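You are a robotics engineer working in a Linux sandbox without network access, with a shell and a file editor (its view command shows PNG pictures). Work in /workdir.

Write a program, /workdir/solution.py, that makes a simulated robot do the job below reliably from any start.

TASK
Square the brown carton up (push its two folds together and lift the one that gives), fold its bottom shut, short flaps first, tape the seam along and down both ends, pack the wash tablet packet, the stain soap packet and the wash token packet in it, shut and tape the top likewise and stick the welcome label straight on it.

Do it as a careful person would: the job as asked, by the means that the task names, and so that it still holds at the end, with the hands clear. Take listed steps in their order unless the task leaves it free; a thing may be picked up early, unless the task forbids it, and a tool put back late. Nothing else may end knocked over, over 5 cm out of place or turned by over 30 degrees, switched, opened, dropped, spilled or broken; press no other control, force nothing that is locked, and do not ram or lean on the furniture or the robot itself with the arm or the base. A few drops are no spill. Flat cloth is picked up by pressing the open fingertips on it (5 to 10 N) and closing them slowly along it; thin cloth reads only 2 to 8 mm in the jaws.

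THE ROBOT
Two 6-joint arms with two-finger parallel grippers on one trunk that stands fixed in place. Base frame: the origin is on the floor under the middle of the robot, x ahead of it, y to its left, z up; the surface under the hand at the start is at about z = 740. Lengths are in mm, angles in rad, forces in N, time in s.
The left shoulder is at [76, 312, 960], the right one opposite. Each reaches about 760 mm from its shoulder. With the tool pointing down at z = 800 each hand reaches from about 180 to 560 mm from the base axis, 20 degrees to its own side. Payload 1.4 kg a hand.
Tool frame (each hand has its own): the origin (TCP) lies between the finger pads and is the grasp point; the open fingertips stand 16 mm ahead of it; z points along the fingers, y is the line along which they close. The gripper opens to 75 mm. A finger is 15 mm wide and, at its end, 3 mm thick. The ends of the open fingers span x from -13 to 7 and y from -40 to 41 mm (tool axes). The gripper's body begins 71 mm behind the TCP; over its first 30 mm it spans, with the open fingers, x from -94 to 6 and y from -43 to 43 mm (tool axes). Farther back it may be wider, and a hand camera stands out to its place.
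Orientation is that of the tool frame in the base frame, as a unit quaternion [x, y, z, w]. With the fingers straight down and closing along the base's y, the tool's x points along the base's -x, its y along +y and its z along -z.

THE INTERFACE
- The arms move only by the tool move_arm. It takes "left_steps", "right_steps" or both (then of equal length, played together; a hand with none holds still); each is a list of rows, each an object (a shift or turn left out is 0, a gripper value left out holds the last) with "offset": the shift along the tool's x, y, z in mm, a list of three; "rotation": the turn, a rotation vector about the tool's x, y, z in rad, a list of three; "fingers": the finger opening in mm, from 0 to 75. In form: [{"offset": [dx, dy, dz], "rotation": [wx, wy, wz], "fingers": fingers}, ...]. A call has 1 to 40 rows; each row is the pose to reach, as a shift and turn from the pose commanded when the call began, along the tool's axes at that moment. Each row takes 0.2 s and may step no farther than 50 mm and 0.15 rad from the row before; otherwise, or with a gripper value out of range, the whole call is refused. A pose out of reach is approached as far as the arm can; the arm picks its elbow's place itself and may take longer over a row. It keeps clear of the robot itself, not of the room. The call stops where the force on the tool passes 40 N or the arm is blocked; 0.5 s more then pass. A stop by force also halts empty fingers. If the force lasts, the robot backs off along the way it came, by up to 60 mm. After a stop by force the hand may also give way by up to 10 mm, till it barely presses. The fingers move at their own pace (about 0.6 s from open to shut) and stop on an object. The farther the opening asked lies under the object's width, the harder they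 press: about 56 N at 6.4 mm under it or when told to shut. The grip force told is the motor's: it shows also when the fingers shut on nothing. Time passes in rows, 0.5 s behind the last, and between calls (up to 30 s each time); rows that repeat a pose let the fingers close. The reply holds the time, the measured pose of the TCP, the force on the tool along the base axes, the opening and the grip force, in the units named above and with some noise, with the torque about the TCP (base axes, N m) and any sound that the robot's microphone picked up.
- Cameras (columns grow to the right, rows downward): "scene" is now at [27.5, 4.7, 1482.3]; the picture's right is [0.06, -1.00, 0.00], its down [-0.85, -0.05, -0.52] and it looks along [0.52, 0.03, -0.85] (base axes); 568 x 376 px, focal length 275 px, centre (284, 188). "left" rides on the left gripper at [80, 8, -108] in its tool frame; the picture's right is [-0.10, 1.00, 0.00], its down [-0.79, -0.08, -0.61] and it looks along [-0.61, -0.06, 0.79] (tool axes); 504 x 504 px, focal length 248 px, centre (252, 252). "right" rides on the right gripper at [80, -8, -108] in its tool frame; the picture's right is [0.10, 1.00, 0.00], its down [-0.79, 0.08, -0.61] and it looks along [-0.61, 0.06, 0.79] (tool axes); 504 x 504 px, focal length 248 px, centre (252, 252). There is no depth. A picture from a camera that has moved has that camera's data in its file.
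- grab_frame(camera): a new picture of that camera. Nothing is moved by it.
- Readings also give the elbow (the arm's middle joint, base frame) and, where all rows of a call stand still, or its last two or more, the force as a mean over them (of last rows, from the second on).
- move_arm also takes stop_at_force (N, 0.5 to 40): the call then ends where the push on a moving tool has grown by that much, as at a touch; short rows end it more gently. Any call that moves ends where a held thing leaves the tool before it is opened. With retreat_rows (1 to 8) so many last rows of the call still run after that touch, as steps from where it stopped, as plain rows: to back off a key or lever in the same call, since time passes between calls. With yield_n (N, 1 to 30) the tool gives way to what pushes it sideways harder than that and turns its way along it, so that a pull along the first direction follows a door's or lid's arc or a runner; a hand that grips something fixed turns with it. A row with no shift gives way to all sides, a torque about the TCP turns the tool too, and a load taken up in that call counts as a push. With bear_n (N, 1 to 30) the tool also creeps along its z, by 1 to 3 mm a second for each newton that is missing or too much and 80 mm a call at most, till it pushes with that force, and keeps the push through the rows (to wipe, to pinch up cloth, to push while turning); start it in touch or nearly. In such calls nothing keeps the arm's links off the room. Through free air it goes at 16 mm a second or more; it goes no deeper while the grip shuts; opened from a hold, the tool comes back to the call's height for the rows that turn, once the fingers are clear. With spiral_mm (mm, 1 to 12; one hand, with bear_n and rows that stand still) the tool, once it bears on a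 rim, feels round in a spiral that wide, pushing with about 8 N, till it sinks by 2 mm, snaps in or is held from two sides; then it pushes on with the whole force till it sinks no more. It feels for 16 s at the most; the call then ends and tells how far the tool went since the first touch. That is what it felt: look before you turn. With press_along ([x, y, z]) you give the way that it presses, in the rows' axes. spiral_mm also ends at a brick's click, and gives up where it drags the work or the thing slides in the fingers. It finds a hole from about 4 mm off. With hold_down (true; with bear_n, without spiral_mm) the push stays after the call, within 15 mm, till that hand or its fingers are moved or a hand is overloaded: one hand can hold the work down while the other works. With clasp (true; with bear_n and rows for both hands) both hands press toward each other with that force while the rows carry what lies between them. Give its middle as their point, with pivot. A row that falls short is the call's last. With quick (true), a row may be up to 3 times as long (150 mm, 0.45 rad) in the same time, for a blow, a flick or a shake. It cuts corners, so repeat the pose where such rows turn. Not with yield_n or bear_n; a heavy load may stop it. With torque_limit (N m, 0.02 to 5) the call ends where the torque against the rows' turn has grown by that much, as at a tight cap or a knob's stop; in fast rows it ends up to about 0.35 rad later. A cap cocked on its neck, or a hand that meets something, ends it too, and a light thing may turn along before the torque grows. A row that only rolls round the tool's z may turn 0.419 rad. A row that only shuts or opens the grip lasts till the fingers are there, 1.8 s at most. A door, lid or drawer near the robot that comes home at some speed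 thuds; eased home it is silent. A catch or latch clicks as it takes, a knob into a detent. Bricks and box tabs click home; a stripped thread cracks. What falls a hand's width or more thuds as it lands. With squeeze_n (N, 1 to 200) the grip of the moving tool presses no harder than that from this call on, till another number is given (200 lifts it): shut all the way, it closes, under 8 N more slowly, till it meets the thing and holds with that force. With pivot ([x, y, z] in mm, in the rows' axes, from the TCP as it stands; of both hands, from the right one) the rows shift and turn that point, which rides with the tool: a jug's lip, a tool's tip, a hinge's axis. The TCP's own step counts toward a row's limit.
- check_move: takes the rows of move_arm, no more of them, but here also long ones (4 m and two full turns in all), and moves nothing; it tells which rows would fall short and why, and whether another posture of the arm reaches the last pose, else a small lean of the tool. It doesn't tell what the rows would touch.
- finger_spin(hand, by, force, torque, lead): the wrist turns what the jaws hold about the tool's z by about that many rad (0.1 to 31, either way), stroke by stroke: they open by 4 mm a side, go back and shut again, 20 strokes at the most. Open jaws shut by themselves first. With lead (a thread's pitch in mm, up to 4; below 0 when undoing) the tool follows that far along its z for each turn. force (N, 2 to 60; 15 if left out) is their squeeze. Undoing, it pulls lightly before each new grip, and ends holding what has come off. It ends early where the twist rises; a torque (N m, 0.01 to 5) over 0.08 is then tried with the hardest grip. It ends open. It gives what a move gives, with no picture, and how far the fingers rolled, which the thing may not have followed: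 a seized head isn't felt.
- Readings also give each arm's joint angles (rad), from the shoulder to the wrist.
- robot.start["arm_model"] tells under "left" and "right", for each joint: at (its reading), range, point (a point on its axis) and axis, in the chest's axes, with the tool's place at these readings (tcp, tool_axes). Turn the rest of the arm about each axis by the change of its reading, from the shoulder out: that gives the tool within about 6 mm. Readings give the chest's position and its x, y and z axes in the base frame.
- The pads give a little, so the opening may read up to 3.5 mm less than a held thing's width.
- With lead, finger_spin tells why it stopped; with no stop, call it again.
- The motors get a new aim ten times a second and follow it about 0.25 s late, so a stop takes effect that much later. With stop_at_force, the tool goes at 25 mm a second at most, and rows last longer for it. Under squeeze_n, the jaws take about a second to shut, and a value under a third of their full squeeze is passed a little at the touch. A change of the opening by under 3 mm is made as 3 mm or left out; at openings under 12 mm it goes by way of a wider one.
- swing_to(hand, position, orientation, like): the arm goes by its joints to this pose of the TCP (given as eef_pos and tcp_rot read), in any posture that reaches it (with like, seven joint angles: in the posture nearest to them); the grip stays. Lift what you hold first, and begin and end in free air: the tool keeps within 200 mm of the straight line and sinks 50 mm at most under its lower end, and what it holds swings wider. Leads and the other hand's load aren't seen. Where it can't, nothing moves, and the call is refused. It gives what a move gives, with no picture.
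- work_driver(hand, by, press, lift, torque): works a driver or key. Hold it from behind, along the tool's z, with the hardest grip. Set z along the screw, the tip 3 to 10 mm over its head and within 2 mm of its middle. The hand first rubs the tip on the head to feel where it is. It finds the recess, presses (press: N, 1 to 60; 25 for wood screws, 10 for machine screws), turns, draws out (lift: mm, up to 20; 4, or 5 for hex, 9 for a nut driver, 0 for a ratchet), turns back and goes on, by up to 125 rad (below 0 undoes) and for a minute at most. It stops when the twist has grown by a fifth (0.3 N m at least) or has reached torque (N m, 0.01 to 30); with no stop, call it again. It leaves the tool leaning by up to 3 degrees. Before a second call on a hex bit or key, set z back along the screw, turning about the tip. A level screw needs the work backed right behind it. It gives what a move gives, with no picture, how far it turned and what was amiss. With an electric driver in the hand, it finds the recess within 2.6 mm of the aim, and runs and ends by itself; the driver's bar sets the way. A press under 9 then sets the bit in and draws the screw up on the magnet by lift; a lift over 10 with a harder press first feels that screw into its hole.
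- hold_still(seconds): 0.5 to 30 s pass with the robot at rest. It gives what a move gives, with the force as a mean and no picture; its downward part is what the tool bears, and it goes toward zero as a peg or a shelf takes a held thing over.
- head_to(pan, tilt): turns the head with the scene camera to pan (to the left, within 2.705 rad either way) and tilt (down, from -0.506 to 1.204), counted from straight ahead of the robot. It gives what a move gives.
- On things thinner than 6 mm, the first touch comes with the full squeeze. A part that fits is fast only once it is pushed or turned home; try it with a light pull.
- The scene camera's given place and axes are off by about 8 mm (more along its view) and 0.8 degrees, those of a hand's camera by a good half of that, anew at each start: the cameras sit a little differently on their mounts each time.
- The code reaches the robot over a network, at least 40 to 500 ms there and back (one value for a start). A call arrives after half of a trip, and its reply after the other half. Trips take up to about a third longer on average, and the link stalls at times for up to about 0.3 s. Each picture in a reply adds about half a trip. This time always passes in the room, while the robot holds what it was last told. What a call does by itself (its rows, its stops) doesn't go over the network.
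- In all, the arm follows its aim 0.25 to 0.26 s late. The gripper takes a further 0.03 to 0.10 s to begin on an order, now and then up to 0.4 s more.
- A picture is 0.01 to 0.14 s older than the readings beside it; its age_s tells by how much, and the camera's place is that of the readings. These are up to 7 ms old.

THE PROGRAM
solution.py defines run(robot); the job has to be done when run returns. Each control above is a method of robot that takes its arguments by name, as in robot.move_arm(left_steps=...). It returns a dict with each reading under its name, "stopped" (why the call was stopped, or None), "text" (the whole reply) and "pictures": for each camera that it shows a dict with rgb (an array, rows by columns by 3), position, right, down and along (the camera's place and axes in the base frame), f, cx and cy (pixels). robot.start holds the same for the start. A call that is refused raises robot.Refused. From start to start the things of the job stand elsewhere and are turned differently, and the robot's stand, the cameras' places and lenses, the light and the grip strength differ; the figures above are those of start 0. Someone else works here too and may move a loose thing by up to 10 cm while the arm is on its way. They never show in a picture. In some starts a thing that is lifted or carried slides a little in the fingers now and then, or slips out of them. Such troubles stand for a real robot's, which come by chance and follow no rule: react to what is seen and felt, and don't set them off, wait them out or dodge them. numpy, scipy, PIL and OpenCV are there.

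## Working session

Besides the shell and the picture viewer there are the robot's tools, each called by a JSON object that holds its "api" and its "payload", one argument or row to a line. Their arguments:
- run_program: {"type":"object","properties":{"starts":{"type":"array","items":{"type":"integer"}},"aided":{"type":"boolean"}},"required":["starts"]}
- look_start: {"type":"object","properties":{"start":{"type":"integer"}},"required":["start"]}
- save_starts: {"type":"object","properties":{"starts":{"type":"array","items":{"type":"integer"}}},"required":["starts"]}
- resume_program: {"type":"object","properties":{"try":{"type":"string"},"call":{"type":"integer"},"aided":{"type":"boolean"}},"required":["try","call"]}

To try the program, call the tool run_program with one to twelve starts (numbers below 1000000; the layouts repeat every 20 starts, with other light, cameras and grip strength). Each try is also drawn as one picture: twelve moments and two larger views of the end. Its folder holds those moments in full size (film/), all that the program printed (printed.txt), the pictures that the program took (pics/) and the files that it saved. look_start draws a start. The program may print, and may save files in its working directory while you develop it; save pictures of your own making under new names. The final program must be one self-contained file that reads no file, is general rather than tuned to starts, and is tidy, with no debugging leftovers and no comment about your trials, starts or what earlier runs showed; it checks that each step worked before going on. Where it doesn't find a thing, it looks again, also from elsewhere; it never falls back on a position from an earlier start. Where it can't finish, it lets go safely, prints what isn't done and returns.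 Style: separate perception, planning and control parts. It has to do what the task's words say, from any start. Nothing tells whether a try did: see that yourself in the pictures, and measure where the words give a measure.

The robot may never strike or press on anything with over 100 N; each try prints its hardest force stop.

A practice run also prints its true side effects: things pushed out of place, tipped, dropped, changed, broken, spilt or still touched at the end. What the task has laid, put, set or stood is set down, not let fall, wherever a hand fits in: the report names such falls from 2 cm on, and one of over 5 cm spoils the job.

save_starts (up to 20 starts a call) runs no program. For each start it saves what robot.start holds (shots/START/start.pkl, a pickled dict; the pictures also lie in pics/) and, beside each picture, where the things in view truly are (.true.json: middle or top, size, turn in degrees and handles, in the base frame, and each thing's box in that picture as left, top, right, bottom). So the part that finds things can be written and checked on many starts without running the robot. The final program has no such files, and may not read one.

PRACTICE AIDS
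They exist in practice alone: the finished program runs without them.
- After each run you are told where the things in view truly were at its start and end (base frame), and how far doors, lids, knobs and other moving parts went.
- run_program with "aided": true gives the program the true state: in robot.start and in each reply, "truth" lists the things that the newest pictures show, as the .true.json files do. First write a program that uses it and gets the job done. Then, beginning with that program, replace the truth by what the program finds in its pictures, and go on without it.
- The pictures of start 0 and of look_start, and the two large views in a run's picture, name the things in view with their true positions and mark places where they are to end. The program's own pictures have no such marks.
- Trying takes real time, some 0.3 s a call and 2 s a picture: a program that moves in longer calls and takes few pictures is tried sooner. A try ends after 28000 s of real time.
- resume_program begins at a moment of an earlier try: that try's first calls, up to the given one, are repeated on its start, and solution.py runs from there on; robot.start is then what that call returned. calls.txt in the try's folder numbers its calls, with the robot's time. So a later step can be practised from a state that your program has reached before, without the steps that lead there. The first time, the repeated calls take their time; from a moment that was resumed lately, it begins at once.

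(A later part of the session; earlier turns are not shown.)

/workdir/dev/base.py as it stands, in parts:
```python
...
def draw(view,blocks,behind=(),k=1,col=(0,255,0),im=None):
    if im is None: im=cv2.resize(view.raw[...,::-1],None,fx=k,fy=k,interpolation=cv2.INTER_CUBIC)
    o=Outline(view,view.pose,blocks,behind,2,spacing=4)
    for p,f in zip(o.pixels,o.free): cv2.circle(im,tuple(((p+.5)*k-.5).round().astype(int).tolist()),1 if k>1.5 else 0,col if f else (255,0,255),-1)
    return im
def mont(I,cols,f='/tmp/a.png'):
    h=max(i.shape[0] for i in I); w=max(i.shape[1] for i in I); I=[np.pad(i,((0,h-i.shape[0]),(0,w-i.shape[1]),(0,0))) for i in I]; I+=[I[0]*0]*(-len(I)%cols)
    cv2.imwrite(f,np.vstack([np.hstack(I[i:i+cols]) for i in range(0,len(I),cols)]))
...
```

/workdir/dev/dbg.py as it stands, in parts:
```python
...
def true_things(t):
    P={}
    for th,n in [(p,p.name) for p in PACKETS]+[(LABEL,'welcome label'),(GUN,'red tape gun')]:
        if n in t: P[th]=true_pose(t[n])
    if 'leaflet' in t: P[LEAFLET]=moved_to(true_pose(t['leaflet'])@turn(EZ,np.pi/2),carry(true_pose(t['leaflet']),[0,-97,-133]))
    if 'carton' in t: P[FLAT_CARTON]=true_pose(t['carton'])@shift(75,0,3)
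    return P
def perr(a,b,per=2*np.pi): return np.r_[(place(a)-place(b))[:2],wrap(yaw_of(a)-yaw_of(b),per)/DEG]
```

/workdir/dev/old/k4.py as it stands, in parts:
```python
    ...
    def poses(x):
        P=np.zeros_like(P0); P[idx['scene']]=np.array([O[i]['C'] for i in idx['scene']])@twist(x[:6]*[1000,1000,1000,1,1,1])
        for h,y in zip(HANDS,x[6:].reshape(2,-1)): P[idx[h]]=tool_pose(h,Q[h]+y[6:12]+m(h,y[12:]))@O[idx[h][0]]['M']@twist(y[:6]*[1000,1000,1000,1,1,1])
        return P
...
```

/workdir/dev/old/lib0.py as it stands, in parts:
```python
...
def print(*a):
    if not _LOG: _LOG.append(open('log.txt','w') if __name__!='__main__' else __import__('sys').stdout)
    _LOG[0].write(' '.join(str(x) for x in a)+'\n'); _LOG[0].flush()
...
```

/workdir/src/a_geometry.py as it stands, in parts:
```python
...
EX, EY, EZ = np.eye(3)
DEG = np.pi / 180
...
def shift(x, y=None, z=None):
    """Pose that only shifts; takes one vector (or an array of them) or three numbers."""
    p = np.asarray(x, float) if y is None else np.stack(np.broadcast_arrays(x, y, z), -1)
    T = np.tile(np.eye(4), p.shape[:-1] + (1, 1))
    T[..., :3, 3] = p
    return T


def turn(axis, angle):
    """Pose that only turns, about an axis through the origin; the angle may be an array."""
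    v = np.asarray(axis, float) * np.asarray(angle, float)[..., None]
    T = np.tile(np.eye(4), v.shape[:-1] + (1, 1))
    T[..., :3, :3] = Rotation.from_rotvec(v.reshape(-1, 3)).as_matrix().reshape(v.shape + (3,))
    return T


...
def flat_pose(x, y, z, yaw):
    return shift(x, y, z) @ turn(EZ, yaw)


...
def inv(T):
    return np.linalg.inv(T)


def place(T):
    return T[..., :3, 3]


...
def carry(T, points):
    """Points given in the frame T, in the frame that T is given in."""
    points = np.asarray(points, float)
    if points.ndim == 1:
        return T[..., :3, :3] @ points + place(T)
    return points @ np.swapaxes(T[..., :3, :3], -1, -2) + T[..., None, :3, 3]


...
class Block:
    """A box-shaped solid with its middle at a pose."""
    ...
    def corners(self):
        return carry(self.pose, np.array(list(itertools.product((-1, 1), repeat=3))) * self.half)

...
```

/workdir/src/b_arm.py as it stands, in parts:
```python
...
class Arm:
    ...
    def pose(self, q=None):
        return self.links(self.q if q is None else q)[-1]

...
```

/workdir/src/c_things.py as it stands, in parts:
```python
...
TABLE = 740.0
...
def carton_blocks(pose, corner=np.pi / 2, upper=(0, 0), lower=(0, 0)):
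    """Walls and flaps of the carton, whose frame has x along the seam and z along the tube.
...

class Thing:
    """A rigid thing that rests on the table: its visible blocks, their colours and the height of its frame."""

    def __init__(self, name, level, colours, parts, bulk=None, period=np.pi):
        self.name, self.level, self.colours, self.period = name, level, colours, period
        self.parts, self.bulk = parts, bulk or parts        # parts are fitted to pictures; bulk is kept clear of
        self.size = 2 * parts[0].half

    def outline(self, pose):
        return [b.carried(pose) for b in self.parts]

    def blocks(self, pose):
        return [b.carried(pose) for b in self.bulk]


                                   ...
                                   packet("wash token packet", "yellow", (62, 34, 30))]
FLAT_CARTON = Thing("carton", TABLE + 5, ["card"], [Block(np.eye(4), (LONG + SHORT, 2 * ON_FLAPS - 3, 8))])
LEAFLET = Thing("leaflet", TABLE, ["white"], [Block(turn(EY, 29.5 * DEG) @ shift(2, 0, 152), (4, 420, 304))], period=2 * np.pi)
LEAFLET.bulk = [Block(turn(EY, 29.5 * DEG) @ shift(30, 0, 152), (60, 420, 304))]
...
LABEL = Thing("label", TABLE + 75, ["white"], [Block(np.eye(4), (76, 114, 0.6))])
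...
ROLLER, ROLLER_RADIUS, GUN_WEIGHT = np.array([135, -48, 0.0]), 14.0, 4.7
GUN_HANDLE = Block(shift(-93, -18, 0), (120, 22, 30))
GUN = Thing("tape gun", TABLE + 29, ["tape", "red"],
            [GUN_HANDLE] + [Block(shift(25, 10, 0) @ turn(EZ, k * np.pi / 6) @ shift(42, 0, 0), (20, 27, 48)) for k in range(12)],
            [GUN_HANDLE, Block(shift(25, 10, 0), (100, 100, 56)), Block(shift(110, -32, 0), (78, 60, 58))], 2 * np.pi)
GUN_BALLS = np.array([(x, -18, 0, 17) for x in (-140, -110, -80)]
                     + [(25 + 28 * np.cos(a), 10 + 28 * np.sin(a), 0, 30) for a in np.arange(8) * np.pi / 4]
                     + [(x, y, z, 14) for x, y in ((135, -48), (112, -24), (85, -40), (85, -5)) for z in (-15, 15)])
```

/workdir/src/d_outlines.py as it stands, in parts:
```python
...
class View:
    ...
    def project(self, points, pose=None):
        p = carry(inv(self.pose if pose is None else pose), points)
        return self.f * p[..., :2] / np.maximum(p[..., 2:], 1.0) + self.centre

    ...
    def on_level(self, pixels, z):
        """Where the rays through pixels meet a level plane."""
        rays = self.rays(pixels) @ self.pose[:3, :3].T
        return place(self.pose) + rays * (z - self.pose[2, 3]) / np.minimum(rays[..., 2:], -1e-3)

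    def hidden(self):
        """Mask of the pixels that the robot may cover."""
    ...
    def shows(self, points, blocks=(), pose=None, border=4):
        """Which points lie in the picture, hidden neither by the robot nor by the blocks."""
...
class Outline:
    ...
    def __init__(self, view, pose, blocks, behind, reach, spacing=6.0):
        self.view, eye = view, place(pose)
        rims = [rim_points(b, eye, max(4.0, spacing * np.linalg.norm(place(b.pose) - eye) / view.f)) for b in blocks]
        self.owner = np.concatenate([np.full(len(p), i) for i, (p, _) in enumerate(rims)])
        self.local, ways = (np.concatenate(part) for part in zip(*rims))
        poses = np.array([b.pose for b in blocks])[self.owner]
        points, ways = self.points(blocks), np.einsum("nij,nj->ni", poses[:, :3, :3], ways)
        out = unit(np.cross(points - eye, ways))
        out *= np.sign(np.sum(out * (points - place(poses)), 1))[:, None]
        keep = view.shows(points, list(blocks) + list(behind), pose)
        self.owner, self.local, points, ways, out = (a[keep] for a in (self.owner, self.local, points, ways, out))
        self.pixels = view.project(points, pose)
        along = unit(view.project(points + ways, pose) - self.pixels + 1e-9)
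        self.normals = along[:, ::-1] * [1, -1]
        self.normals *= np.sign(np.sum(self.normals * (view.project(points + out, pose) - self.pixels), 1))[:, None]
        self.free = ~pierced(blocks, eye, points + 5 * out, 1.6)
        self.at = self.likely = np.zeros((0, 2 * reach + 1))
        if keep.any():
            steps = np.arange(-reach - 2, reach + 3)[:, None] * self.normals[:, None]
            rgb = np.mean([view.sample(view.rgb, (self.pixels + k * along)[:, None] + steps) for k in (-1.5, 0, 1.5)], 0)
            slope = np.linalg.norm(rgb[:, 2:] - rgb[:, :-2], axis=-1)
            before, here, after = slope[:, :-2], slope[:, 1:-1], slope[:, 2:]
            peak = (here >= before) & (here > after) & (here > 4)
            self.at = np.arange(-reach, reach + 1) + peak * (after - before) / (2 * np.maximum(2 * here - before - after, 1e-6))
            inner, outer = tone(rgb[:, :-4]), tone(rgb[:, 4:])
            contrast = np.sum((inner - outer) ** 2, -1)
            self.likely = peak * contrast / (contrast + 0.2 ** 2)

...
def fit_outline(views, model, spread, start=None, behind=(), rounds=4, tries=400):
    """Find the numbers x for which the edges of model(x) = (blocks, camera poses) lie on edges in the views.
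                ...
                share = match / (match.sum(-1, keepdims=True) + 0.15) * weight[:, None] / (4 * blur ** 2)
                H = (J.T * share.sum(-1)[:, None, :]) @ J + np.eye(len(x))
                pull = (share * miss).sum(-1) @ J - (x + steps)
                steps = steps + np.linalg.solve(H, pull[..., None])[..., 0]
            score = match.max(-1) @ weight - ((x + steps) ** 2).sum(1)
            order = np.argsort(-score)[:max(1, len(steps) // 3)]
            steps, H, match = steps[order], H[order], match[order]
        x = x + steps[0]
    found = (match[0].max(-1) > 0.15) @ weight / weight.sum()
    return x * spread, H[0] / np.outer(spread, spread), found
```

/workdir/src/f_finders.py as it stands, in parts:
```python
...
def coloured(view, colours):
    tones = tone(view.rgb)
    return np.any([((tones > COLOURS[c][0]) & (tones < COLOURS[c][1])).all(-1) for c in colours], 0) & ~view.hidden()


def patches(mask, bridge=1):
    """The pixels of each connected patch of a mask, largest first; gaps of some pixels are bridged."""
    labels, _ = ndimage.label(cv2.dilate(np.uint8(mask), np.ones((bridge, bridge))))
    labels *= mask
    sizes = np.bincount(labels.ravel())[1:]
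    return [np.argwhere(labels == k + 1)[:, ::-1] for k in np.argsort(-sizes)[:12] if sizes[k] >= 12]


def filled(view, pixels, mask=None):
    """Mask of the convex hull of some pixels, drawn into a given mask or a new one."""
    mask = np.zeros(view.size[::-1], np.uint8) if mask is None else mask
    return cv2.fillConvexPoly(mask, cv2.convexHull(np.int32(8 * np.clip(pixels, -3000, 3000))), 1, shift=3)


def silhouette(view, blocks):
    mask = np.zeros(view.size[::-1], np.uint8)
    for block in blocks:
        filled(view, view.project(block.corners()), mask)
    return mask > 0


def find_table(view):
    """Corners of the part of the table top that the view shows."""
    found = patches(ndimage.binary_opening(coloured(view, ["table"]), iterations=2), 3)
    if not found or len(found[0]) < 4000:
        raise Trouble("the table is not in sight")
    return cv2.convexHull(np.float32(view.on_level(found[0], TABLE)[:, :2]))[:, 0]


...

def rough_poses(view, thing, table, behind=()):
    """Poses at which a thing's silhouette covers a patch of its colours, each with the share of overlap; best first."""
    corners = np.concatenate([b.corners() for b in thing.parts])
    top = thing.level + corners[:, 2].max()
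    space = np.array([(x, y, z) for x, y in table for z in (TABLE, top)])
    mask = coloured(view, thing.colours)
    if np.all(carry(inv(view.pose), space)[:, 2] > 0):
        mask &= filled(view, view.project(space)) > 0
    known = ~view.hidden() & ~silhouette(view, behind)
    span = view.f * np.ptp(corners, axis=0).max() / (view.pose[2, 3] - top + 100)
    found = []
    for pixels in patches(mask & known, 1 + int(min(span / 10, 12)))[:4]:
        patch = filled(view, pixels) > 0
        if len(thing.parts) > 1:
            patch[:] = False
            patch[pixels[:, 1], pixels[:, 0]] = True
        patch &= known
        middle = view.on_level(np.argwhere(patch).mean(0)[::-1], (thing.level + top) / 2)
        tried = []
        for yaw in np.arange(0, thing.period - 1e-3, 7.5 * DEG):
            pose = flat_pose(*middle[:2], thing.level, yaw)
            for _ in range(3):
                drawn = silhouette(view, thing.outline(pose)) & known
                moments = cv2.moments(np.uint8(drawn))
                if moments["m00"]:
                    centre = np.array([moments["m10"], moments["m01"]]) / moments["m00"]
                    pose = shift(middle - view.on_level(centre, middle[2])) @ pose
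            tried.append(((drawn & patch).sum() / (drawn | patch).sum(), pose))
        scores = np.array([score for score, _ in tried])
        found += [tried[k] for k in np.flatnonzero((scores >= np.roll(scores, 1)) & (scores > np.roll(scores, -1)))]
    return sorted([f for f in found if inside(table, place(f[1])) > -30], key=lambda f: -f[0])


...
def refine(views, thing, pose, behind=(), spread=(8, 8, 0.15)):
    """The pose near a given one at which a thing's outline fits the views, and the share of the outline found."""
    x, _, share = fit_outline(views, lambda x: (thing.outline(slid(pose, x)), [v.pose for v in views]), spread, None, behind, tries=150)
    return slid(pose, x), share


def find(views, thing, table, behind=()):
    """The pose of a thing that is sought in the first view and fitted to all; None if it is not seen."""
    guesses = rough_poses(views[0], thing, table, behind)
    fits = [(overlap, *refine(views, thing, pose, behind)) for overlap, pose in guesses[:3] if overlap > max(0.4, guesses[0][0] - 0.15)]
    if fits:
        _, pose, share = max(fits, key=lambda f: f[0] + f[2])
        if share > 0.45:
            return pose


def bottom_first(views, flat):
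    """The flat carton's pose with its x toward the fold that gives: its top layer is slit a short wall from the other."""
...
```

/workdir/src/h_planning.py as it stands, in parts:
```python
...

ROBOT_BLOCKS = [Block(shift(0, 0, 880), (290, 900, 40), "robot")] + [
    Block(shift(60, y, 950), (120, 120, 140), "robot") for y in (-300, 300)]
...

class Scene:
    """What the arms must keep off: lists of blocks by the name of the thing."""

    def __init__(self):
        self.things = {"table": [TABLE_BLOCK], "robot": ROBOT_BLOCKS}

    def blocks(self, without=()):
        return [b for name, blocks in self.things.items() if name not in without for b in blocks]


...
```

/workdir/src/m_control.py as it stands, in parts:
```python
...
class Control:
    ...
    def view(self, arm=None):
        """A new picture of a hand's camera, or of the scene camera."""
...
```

```bash
cd /workdir/dev; cat > v6.py <<'E'
exec(open('/workdir/dev/base.py').read())
I=[]
for st in (1,4,9):
    V,t=pickle.load(open(f'k/v{st}.pkl','rb')); v=V['scene'][0]; TT=true_things(t)
    im=v.raw[...,::-1].copy()//3
    for c,col in dict(card=(0,120,120),tape=(0,128,255),red=(0,0,255),white=(255,255,255),blue=(255,0,0),green=(0,255,0),yellow=(0,255,255)).items(): im[coloured(v,[c])]=col
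    I.append(cv2.resize(im[40:280,150:520],None,fx=2,fy=2,interpolation=0))
    I.append(draw(v,[b for th in TT for b in th.outline(TT[th])],k=2)[80:560,300:1040])
mont(I,2)
E
python3 v6.py
```

```text
(no output)
```

View /tmp/a.png

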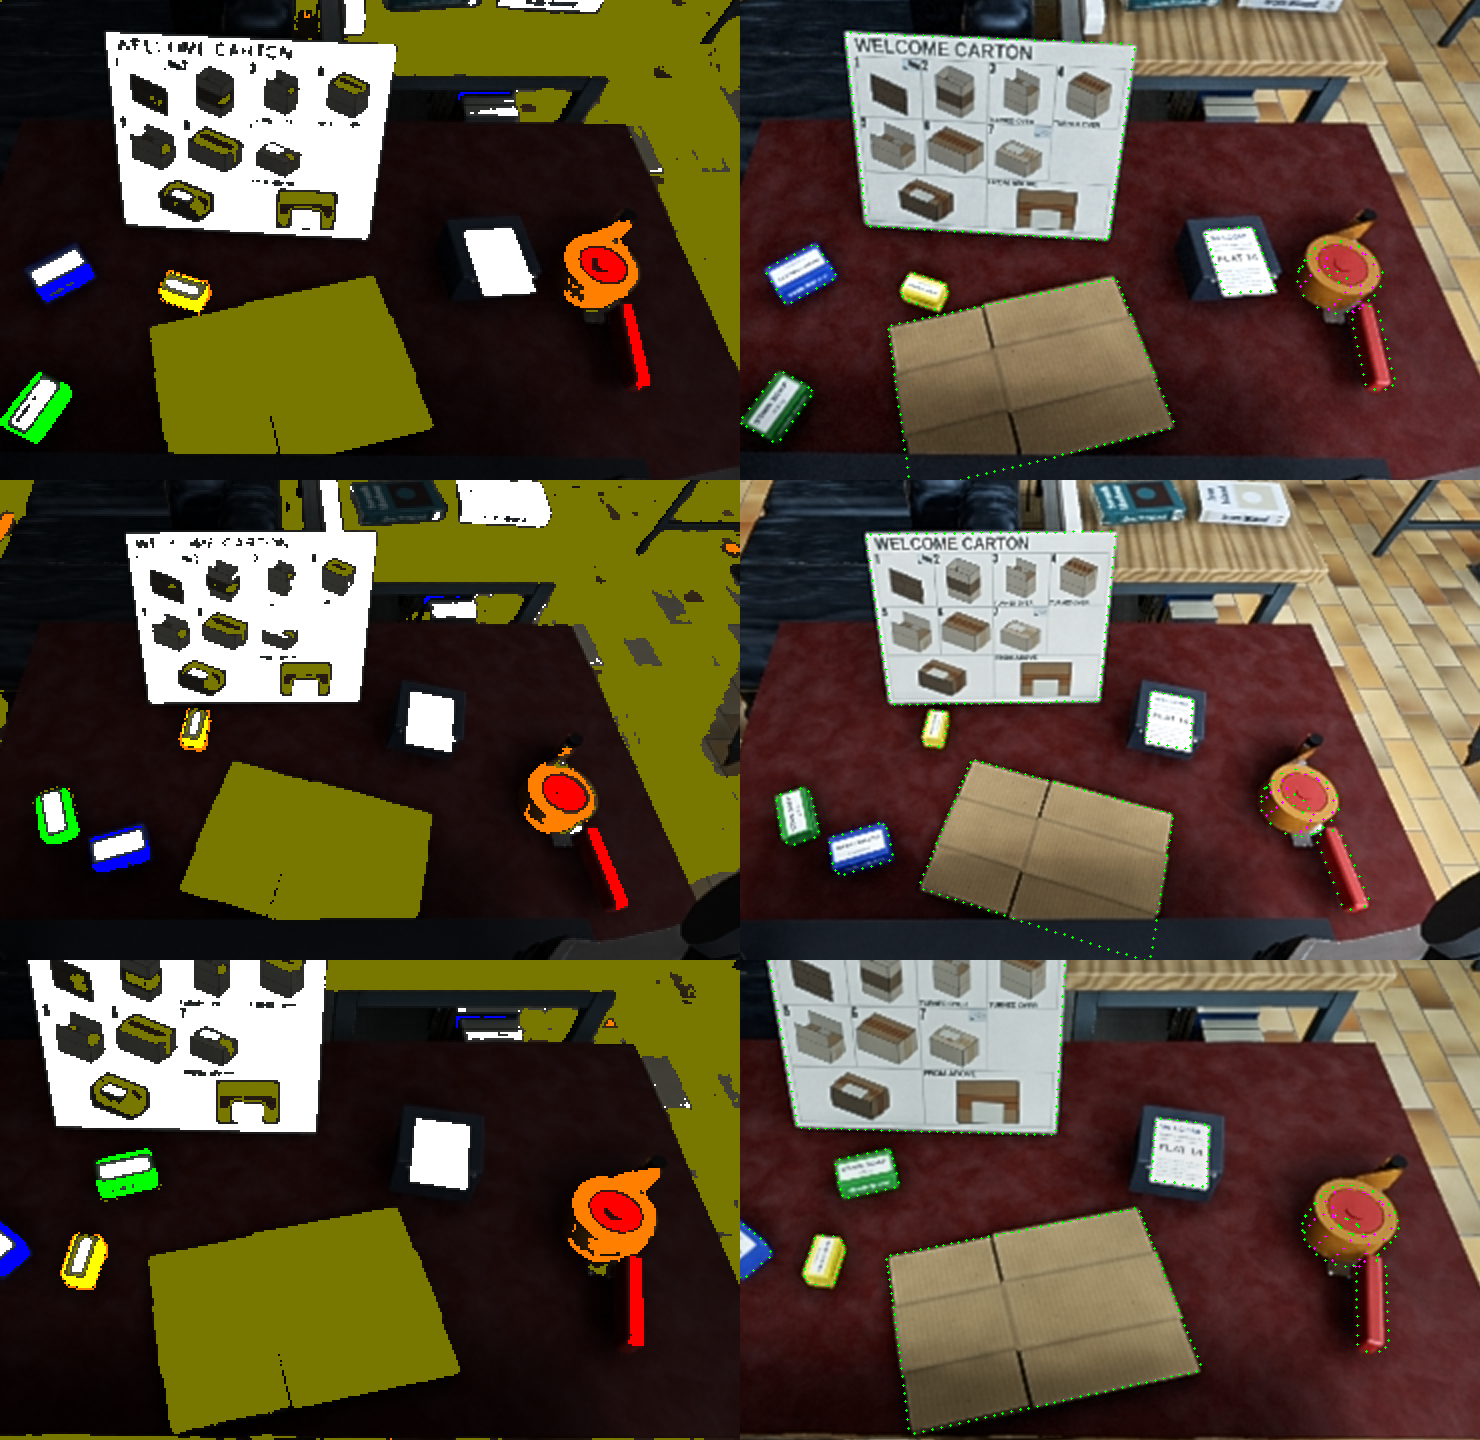

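```bash
cd /workdir/dev; cat > v7.py <<'E'
exec(open('/workdir/dev/base.py').read())
R=[]
for st in range(10):
    V,t=pickle.load(open(f'k/v{st}.pkl','rb')); TT=true_things(t); G=TT[GUN]; A=V['scene']+V['right']+V['left']; P=[v.pose for v in A]
    def m(x): return [Block(G@shift(-93+x[0],-18+x[1],0),(120+x[2],22+x[3],30+x[4]))]+[Block(G@shift(36+x[5],10+x[6],0)@turn(EZ,k*np.pi/6)@shift(42+x[7],0,0),(20,27,48+x[8])) for k in range(12)]
    x,H,f=fit_outline(A,lambda x:(m(x),P),[4,3,5,4,4,8,5,3,4],behind=LABEL.blocks(TT[LABEL]),tries=200); R.append(x)
    L=TT[LABEL]
    def m(x): return [Block(L@shift(x[0],x[1],x[2]),(76+x[3],114+x[4],.6)),Block(L@shift(x[5],26+x[6],-38+x[7]/2),(120+x[8],118+x[9],74+x[7]))]
    y,H,g=fit_outline(A,lambda x:(m(x),P),[2,3,3,3,4,3,5,4,5,8],tries=200); print(x,'%.2f'%f,y,'%.2f'%g,carry(inv(L),t['label feeder']['centre']))
print(np.median(R,0))
E
python3 v7.py
```

```text
[ 3.9  3.8  0.   0.   0.  -1.9  3.1  0.6  0. ] 0.77 [  1.6  -0.1  -1.7   0.    0.    2.   10.6 -11.4   0.    0. ] 0.75 [ -0.3  26.2 -38. ]
[ 4.2  3.8  0.   0.   0.  -3.7  4.5  1.2  0. ] 0.84 [ 2.3 -0.4 -1.1  0.   0.   2.9 -0.6 -3.7  0.   0. ] 0.76 [  0.3  26.1 -38. ]
[ 2.3  4.1  0.   0.   0.  -0.9 -0.8  0.4  0. ] 0.71 [ 0.2 -0.9 -1.6  0.   0.   0.4  8.6 -4.5  0.   0. ] 0.74 [  0.1  26.  -38. ]
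[ 2.   2.5  0.   0.   0.  -0.1 -0.9  0.3  0. ] 0.72 [ 0.4 -1.5 -0.9  0.   0.   1.4 -1.3 -2.   0.   0. ] 0.77 [  0.5  26.  -38. ]
[ 0.3  1.6  0.   0.   0.  -2.2 -0.2  1.5  0. ] 0.68 [ 3.2 -0.2 -1.2  0.   0.   3.3 -0.1 -2.   0.   0. ] 0.71 [  0.7  26.  -38. ]
[ 6.4  2.4  0.   0.   0.  -0.6 -0.5  1.   0. ] 0.75 [ 2.3 -1.6 -2.2  0.   0.   1.9 -1.2 -4.7  0.   0. ] 0.71 [  0.  26. -38.]
[ 1.8  4.7  0.   0.   0.  -1.  -2.  -0.   0. ] 0.73 [ 1.4 -0.7 -2.4  0.   0.   1.2 -0.4 -1.6  0.   0. ] 0.68 [ -0.6  26.  -38. ]
[ 3.6  3.   0.   0.   0.  -1.7  2.1  1.2  0. ] 0.80 [ 2.   0.7 -2.7  0.   0.   2.2  9.1 -5.7  0.   0. ] 0.80 [ -0.   26.7 -38. ]
[ 4.2  4.1  0.   0.   0.  -0.7 -2.5  0.6  0. ] 0.71 [ 1.6 -1.6 -1.9  0.   0.   2.2  9.4 -5.4  0.   0. ] 0.74 [  0.  26. -38.]
[ 2.1  4.5  0.   0.   0.  -2.7  0.6  0.5  0. ] 0.71 [ 1.7 -1.2 -1.1  0.   0.   2.1  9.7 -3.1  0.   0. ] 0.76 [  0.4  26.5 -38. ]
[ 3.   3.8  0.   0.   0.  -1.4 -0.3  0.6  0. ]
```

```bash
cd /workdir; python3 - <<'E'
def rep(f,a,b):
    s=open(f).read(); assert a in s,(f,a); open(f,'w').write(s.replace(a,b))
rep('src/d_outlines.py',"""        self.local, ways = (np.concatenate(part) for part in zip(*rims))
""","""        local, ways = (np.concatenate(part) for part in zip(*rims))
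        self.local = local / np.array([b.half for b in blocks])[self.owner]
""")
rep('src/d_outlines.py',"""        poses = np.array([b.pose for b in blocks])[self.owner]
        return np.einsum("nij,nj->ni", poses[:, :3, :3], self.local) + place(poses)""","""        poses, halves = np.array([b.pose for b in blocks])[self.owner], np.array([b.half for b in blocks])[self.owner]
        return np.einsum("nij,nj->ni", poses[:, :3, :3], self.local * halves) + place(poses)""")
rep('src/c_things.py',"GUN_HANDLE = Block(shift(-93, -18, 0)","GUN_HANDLE = Block(shift(-92, -16, 0)")
rep('src/c_things.py',"shift(25, 10, 0)","shift(35, 10, 0)")
rep('src/c_things.py',"(25 + 28 * np.cos(a)","(35 + 28 * np.cos(a)")
rep('src/c_things.py',"class Thing:",'''ROBOT_BLOCKS = [Block(shift(0, 0, 880), (290, 900, 40), "robot")] + [Block(shift(60, y, 950), (120, 120, 140), "robot") for y in (-300, 300)]
TABLE_BLOCK = Block(shift(700, 0, TABLE - 50), (1100, 2000, 100), "table")


class Thing:''')
s=open('src/h_planning.py').read(); a=s.index('ROBOT_BLOCKS = '); b=s.index('class Scene'); open('src/h_planning.py','w').write(s[:a]+'\n'+s[b:])
rep('src/d_outlines.py',"list(blocks) + list(behind), pose)","list(blocks) + list(behind) + ROBOT_BLOCKS[:1], pose)")
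rep('src/f_finders.py',"""    known = ~view.hidden() & ~silhouette(view, behind)
    span = view.f * np.ptp(corners, axis=0).max() / (view.pose[2, 3] - top + 100)
    found = []
    for pixels in patches(mask & known, 1 + int(min(span / 10, 12)))[:4]:
        patch = filled(view, pixels) > 0
""","""    known = ~view.hidden() & ~silhouette(view, behind)
    scale = view.f / (view.pose[2, 3] - top + 100)
    if thing in PACKETS:
        near = ndimage.distance_transform_edt(~mask) < 8 * scale + 1
        for pixels in patches(coloured(view, ["white"])):
            if len(pixels) < 5000 * scale ** 2 and near[pixels[:, 1], pixels[:, 0]].mean() > 0.1:
                mask[pixels[:, 1], pixels[:, 0]] = True
    found = []
    for pixels in patches(mask & known, 2 + int(scale * (20 if thing is GUN else 6 if thing in PACKETS else 0)))[:4]:
        patch = filled(view, pixels) > 0
""")
rep('src/f_finders.py',"""    for block in blocks:
        filled(view, view.project(block.corners()), mask)""","""    for block in blocks:
        if (carry(inv(view.pose), block.corners())[:, 2] > 0).all():
            filled(view, view.project(block.corners()), mask)""")
rep('src/f_finders.py',"~silhouette(view, behind)","~silhouette(view, list(behind) + ROBOT_BLOCKS[:1])")
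E
cd dev; cat > v8.py <<'E'
exec(open('/workdir/dev/base.py').read())
for st in map(int,sys.argv[1:]):
    V,t=pickle.load(open(f'k/v{st}.pkl','rb')); TT=true_things(t); v=V['scene'][0]; table=find_table(v); out=[]; t0=time.time(); A=[v]+V['left']+V['right']
    for th in [LEAFLET,FLAT_CARTON,LABEL,GUN]+PACKETS:
        g=rough_poses(v,th,table); P=find(A,th,table,[b for o in TT if o is not th for b in o.outline(TT[o])]); out+=['%.2f'%g[0][0],perr(P,TT[th],th.period).round().astype(int) if P is not None else 'NONE']
    print(st,*out,'%.0fs'%(time.time()-t0))
E
(python3 v8.py 0 1 2 3 4 > /tmp/o1 2>&1 & python3 v8.py 5 6 7 8 9 > /tmp/o2 2>&1; wait; cat /tmp/o1 /tmp/o2)
```

```text
0 0.89 [ 2 -2  1] 0.97 [3 1 0] 0.93 [-1 -1  0] 0.45 [0 3 0] 0.89 [-1  0  0] 0.95 [0 0 0] 0.73 [1 0 0] 4s
1 0.96 [ 3 -2  0] 0.95 [ 2 -1  2] 0.95 [-1 -3  0] 0.46 [22  3  2] 0.77 [2 1 0] 0.94 [2 0 0] 0.92 [0 1 0] 3s
2 0.84 [2 0 0] 0.96 [0 0 1] 0.94 [-2  1  0] 0.47 [ 0  0 -1] 0.90 [-1  0  0] 0.94 [ 0 -1  0] 0.79 [ 0 -1  1] 3s
3 0.90 [ 3 -1  0] 0.97 [ 1 -1  2] 0.92 [-2 -1  0] 0.52 [ 14 -17  -8] 0.85 [0 1 0] 0.92 [0 0 0] 0.91 [1 1 0] 4s
4 0.89 [ 3 -1 -1] 0.95 [ 1 -2  1] 0.93 [-2 -3  0] 0.42 [-1 -1  0] 0.86 [-1  0 -1] 0.93 [-1  1  0] 0.88 [ 0  0 -1] 4s
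5 0.86 [ 1 -1  0] 0.98 [ 2 -2  1] 0.98 [-3 -3  0] 0.44 [ 0 -1 -1] 0.87 [0 0 0] 0.93 [0 0 0] 0.92 [1 0 0] 4s
6 0.91 [ 4 -3  0] 0.92 [2 0 1] 0.97 [-1  0  1] 0.44 [20  5  1] 0.75 [ 0  0 -1] 0.90 [ 1 -1  1] 0.47 [0 0 0] 4s
7 0.89 [ 2 -2  0] 0.97 [ 2 -1  1] 0.95 [-1  0  0] 0.43 [0 2 0] 0.92 [ 0 -1  0] 0.94 [ 0 -1  0] 0.80 [0 0 0] 3s
8 0.85 [ 0 -1  0] 0.99 [ 1 -1  1] 0.97 [-3 -1  2] 0.48 [ 0 -1 -2] 0.75 [-2 -1  2] 0.93 [ 0  0 -1] 0.58 [-1  0 -1] 4s
9 0.88 [ 3 -3  0] 0.96 [ 1 -1  1] 0.93 [-2 -1 -1] 0.54 [-1  2 -1] 0.89 [0 0 1] 0.93 [ 0  0 -1] 0.93 [-1  0  0] 4s
```

```bash
cd /workdir; cat > dev/ed.py <<'E'
def rep(f,a,b,n=-1):
    f='/workdir/src/'+[g for g in __import__('os').listdir('/workdir/src') if g.startswith(f+'_')][0] if len(f)==1 else f
    s=open(f).read(); assert a in s,(f,a); open(f,'w').write(s.replace(a,b,n))
def cut(f,a,b,new):
    f='/workdir/src/'+[g for g in __import__('os').listdir('/workdir/src') if g.startswith(f+'_')][0] if len(f)==1 else f
    s=open(f).read(); i=s.index(a); j=s.index(b,i+1) if b else len(s); open(f,'w').write(s[:i]+new+s[j:])
E
cd dev; python3 - <<'E'
from ed import *
cut('c','FLAT_CARTON =','LEAFLET =','''LYING = turn(EX, -np.pi / 2)                # the carton on its first long wall, from a frame whose z is up
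FLAT_CARTON = Thing("carton", TABLE + 5.6, ["card"], carton_blocks(LYING, 2 * DEG))
''')
rep('c','''[GUN_HANDLE] + [Block(shift(35''','''[GUN_HANDLE, Block(shift(35, 10, 0), (68, 68, 44))]
            + [Block(shift(35''')
E
(python3 v8.py 0 1 2 3 4 > /tmp/o1 2>&1 & python3 v8.py 5 6 7 8 9 > /tmp/o2 2>&1; wait; cat /tmp/o1 /tmp/o2) | cut -c1-90
```

```text
0 0.89 [ 1 -2  1] 0.98 [ 0 -1  0] 0.93 [-1 -1  0] 0.47 [0 2 0] 0.89 [-1  0  0] 0.95 [0 0 0
1 0.96 [ 3 -2  0] 0.95 NONE 0.95 [-1 -3  0] 0.47 [0 2 1] 0.77 [2 1 0] 0.94 [2 0 0] 0.92 [0
2 0.84 [2 0 0] 0.95 [ 0 -3  2] 0.94 [-2  1  0] 0.50 [ 0  0 -1] 0.90 [-1  0  0] 0.94 [ 0 -1
3 0.90 [ 3 -1  0] 0.96 NONE 0.92 [-2 -1  0] 0.55 [ 17 -13  -5] 0.85 [0 1 0] 0.92 [0 0 0] 0
4 0.89 [ 3 -1 -1] 0.94 [1 1 2] 0.93 [-2 -3  0] 0.44 [-1 -1  0] 0.86 [-1  0 -1] 0.93 [-1  1
5 0.86 [ 1 -1  0] 0.97 NONE 0.98 [-3 -3  0] 0.47 [ 0 -1 -1] 0.87 [0 0 0] 0.93 [0 0 0] 0.92
6 0.91 [ 4 -3  0] 0.93 [ 3 -5  2] 0.97 [-1  0  1] 0.45 [ 1  2 -1] 0.75 [ 0  0 -1] 0.90 [ 1
7 0.89 [ 2 -2  0] 0.97 NONE 0.95 [-1  0  0] 0.44 [0 2 0] 0.92 [ 0 -1  0] 0.94 [ 0 -1  0] 0
8 0.85 [ 0 -1  0] 0.96 NONE 0.97 [-3 -1  2] 0.50 [ 0 -1 -2] 0.75 [-2 -1  2] 0.93 [ 0  0 -1
9 0.88 [ 3 -3  0] 0.96 [ 1 -2  2] 0.93 [-2 -1 -1] 0.56 [-1  2 -1] 0.89 [0 0 1] 0.93 [ 0  0
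```

```bash
cd /workdir/dev; cat > v6.py <<'E'
exec(open('/workdir/dev/base.py').read())
V,t=pickle.load(open(f'k/v5.pkl','rb')); TT=true_things(t); T=TT[FLAT_CARTON]; I=[]
for v in sorted(V['left']+V['right'],key=lambda v:-v.shows(carry(T,[[x,y,5] for x in(-185,-90,0,90,185) for y in(-125,0,125)])).sum()+np.linalg.norm(place(v.pose)-place(T))/100)[:1]:
    I.append(draw(v,FLAT_CARTON.outline(T),k=2))
v=V['scene'][0]; m=coloured(v,GUN.colours); s=silhouette(v,GUN.outline(TT[GUN])); im=np.dstack([m*255,s*255,v.hidden()*255]).astype('u1'); I.append(cv2.resize(im[100:300,400:520],None,fx=4,fy=4,interpolation=0))
print([len(p) for p in patches(m,9)]); mont(I,2)
E
python3 v6.py
```

```text
[1241, 865, 721, 401, 291, 290, 255, 241, 182, 181, 161, 150]
```

View /tmp/a.png

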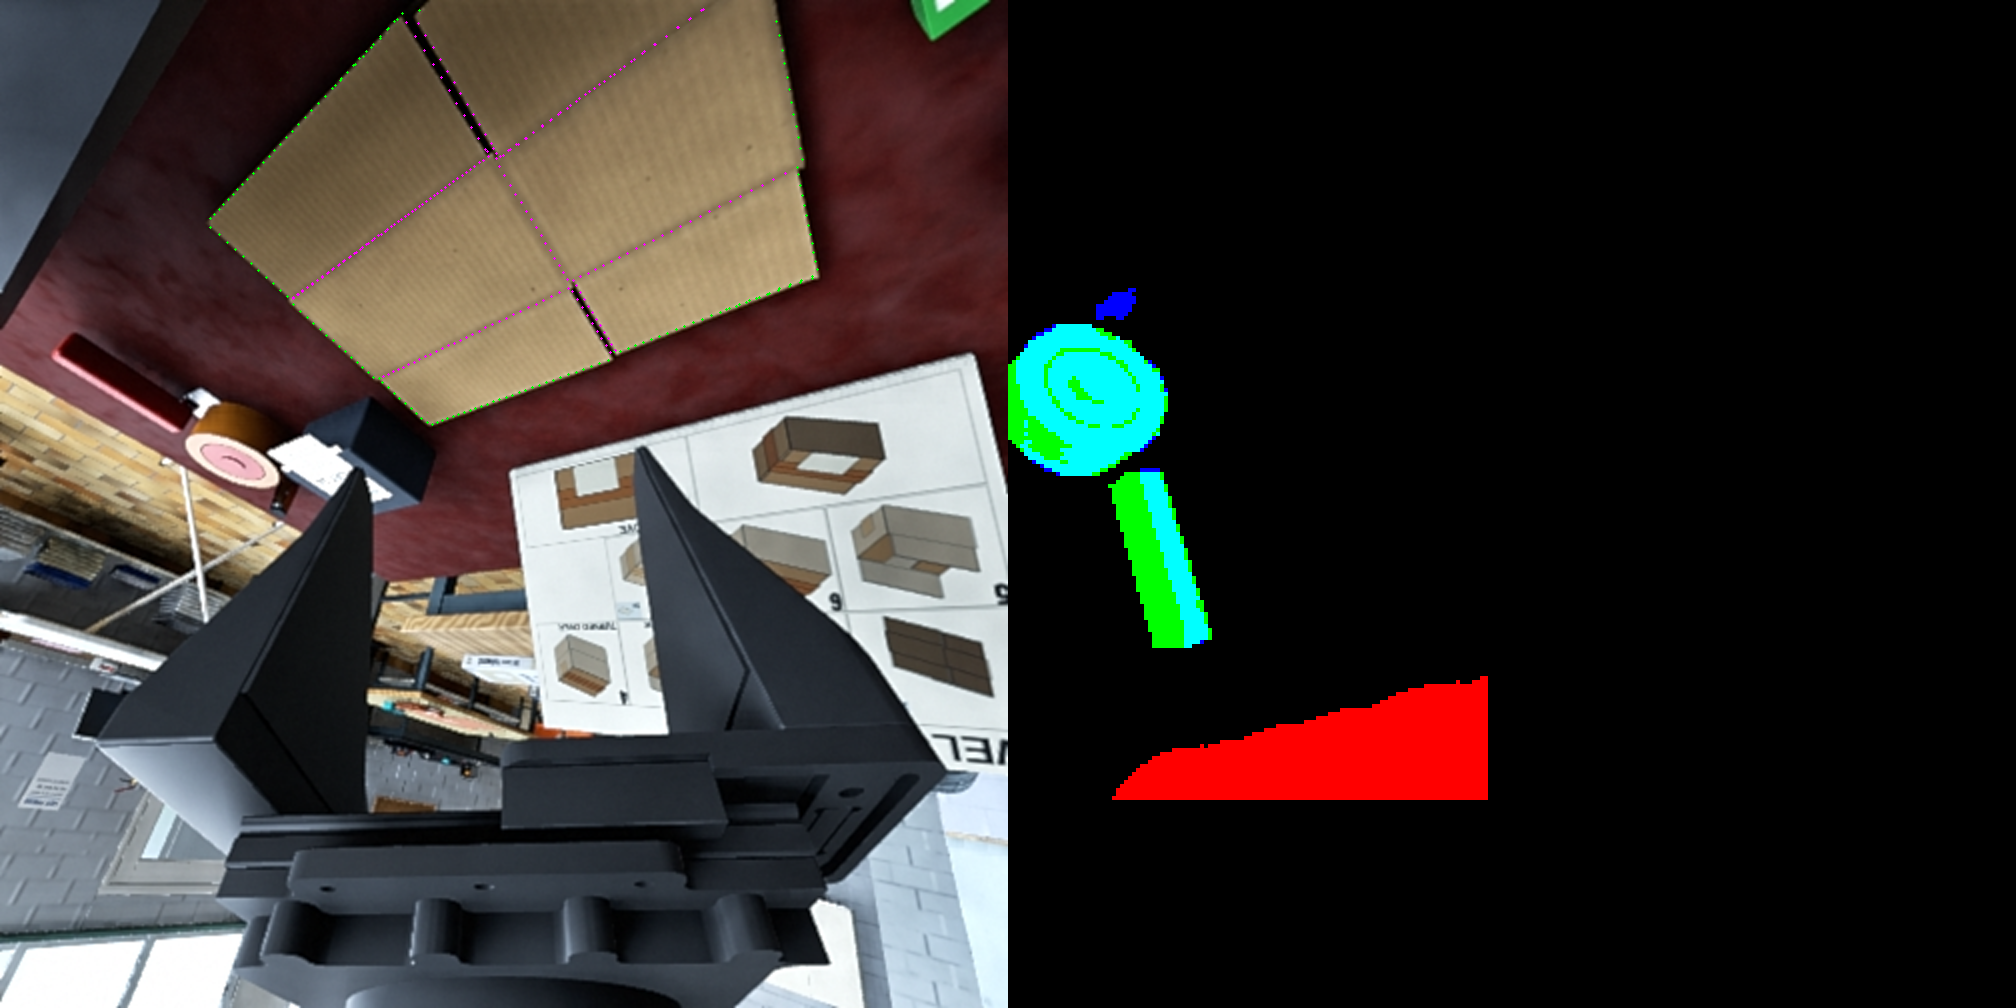

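```bash
cd /workdir/dev; python3 - <<'E'
from ed import *
rep('d',"""    found = (match[0].max(-1) > 0.15) @ weight / weight.sum()
""","""    found = (match[0].max(-1) > 0.15) @ (weight == 1) / max(8, (weight == 1).sum())
""")
rep('d',"found = (match[0].max(-1) > 0.15) @ (weight == 1) / max(8, (weight == 1).sum())","found = np.sum((match[0].max(-1) > 0.15) & (weight == 1)) / max(8, np.sum(weight == 1))")
rep('f',"""    fits = [(overlap, *refine(views, thing, pose, behind)) for""","""    if thing is FLAT_CARTON:
        guesses = [(overlap, bottom_first(views[:1], pose)) for overlap, pose in guesses[:1]]
    fits = [(overlap, *refine(views, thing, pose, behind)) for""")
E
cat > v6.py <<'E'
exec(open('/workdir/dev/base.py').read())
V,t=pickle.load(open(f'k/v5.pkl','rb')); TT=true_things(t); v=V['scene'][0]
for s,p in rough_poses(v,GUN,find_table(v))[:4]: print(s,perr(p,TT[GUN]))
E
python3 v6.py;  grep -n "scale" ../src/f_finders.py
```

```text
0.4748412310698583 [25.2 -7.6 -5.5]
0.34962756052141525 [ 23.3  -5.5 152. ]
0.33474377056887633 [  8.1  -4.1 -58. ]
0.32609721566776784 [ 25.4 -11.5 129.5]
62:    scale = view.f / (view.pose[2, 3] - top + 100)
64:        near = ndimage.distance_transform_edt(~mask) < 8 * scale + 1
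66:            if len(pixels) < 5000 * scale ** 2 and near[pixels[:, 1], pixels[:, 0]].mean() > 0.1:
69:    for pixels in patches(mask & known, 2 + int(scale * (20 if thing is GUN else 6 if thing in PACKETS else 0)))[:4]:
```

```bash
cd /workdir/dev; python3 - <<'E'
from ed import *
cut('f',"        middle = view.on_level(np.argwhere(patch)","        scores = np.array","""        tried = [overlaid(view, thing, patch, known, yaw, (thing.level + top) / 2) for yaw in np.arange(0, thing.period - 1e-3, 7.5 * DEG)]
""")
rep('f',"def rough_poses(",'''def overlaid(view, thing, patch, known, yaw, level):
    """Share of overlap and pose of a thing that is shifted, at one yaw, until its silhouette covers a patch best."""
    def middle(mask):
        moments = cv2.moments(np.uint8(mask))
        return np.array([moments["m10"], moments["m01"]]) / max(moments["m00"], 1)

    def drawn():
        return silhouette(view, thing.outline(pose)) & known

    centre = middle(patch)
    spot = view.on_level(centre, level)
    pose = flat_pose(*spot[:2], thing.level, yaw)
    for _ in range(2):
        mask = drawn()
        pose = shift(spot - view.on_level(middle(mask) if mask.any() else centre, level)) @ pose
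    x, y, w, h = cv2.boundingRect(np.uint8(patch))
    reach, window = 2 + max(w, h) // 6, np.s_[max(0, y - h // 2):y + h + h // 2, max(0, x - w // 2):x + w + w // 2]
    shifts = np.moveaxis(np.mgrid[-reach:reach + 1, -reach:reach + 1][::-1], 0, -1)
    common = cv2.matchTemplate(np.pad(np.float32(patch[window]), reach), np.float32(drawn()[window]), cv2.TM_CCORR)
    best = np.unravel_index(np.argmax(common - 0.5 * np.sum(shifts ** 2, -1)), common.shape)
    pose = shift(view.on_level(centre + shifts[best], level) - spot) @ pose
    mask = drawn()
    return (mask & patch).sum() / (mask | patch).sum(), pose


def rough_poses(''')
E
(python3 v8.py 0 1 2 3 4 > /tmp/o1 2>&1 & python3 v8.py 5 6 7 8 9 > /tmp/o2 2>&1; wait; cat /tmp/o1 /tmp/o2)
```

```text
0 0.91 [ 1 -2  1] 0.98 [ 0 -1  0] 0.93 [-1 -1  0] 0.57 [0 2 0] 0.89 [-1  0  0] 0.95 [0 0 0] 0.73 [1 0 0] 9s
1 0.96 [ 3 -2  0] 0.96 [1 0 0] 0.95 [-1 -3  0] 0.57 [-1  3  1] 0.77 [2 1 0] 0.94 [ 2  0 -1] 0.92 [0 1 0] 8s
2 0.86 [2 0 0] 0.95 [-1  0  0] 0.94 [-2  1  0] 0.64 [ 0  0 -2] 0.90 [-1  0  0] 0.94 [ 0 -1  0] 0.79 [ 1 -1  1] 8s
3 0.92 [ 2 -1  0] 0.97 [0 0 0] 0.93 [-2 -1  0] 0.62 [ 1 -1 -1] 0.85 [0 1 0] 0.92 [0 0 0] 0.91 [1 1 0] 9s
4 0.91 [ 3 -1 -1] 0.94 [0 0 0] 0.93 [-2 -3  0] 0.57 [-1 -1  0] 0.86 [-1  0 -1] 0.93 [-1  1  0] 0.88 [ 0  0 -1] 8s
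5 0.89 [ 1 -1  0] 0.97 [0 0 0] 0.98 [-3 -3  0] 0.59 [ 0 -1 -1] 0.87 [0 0 0] 0.93 [0 0 0] 0.92 [1 0 0] 9s
6 0.92 [ 4 -3  0] 0.94 [0 0 0] 0.97 [-1  0  1] 0.60 [ 0  0 -2] 0.76 [ 0  0 -1] 0.91 [ 1 -1  1] 0.47 [0 0 0] 9s
7 0.90 [ 2 -2  0] 0.97 [0 0 0] 0.95 [-1  0  0] 0.58 [0 2 0] 0.92 [ 0 -1  0] 0.94 [ 0 -1  0] 0.80 [0 1 0] 8s
8 0.86 [ 0 -1  0] 0.96 [0 0 0] 0.97 [-3 -1  2] 0.61 [ 0 -1 -2] 0.75 [-2 -1  2] 0.93 [ 0  0 -1] 0.60 [-1  0  0] 9s
9 0.90 [ 3 -3  0] 0.96 [-1  0  0] 0.93 [-2 -1 -1] 0.61 [-1  2 -1] 0.89 [0 0 1] 0.93 [ 0  0 -1] 0.93 [-1  0  0] 8s
```

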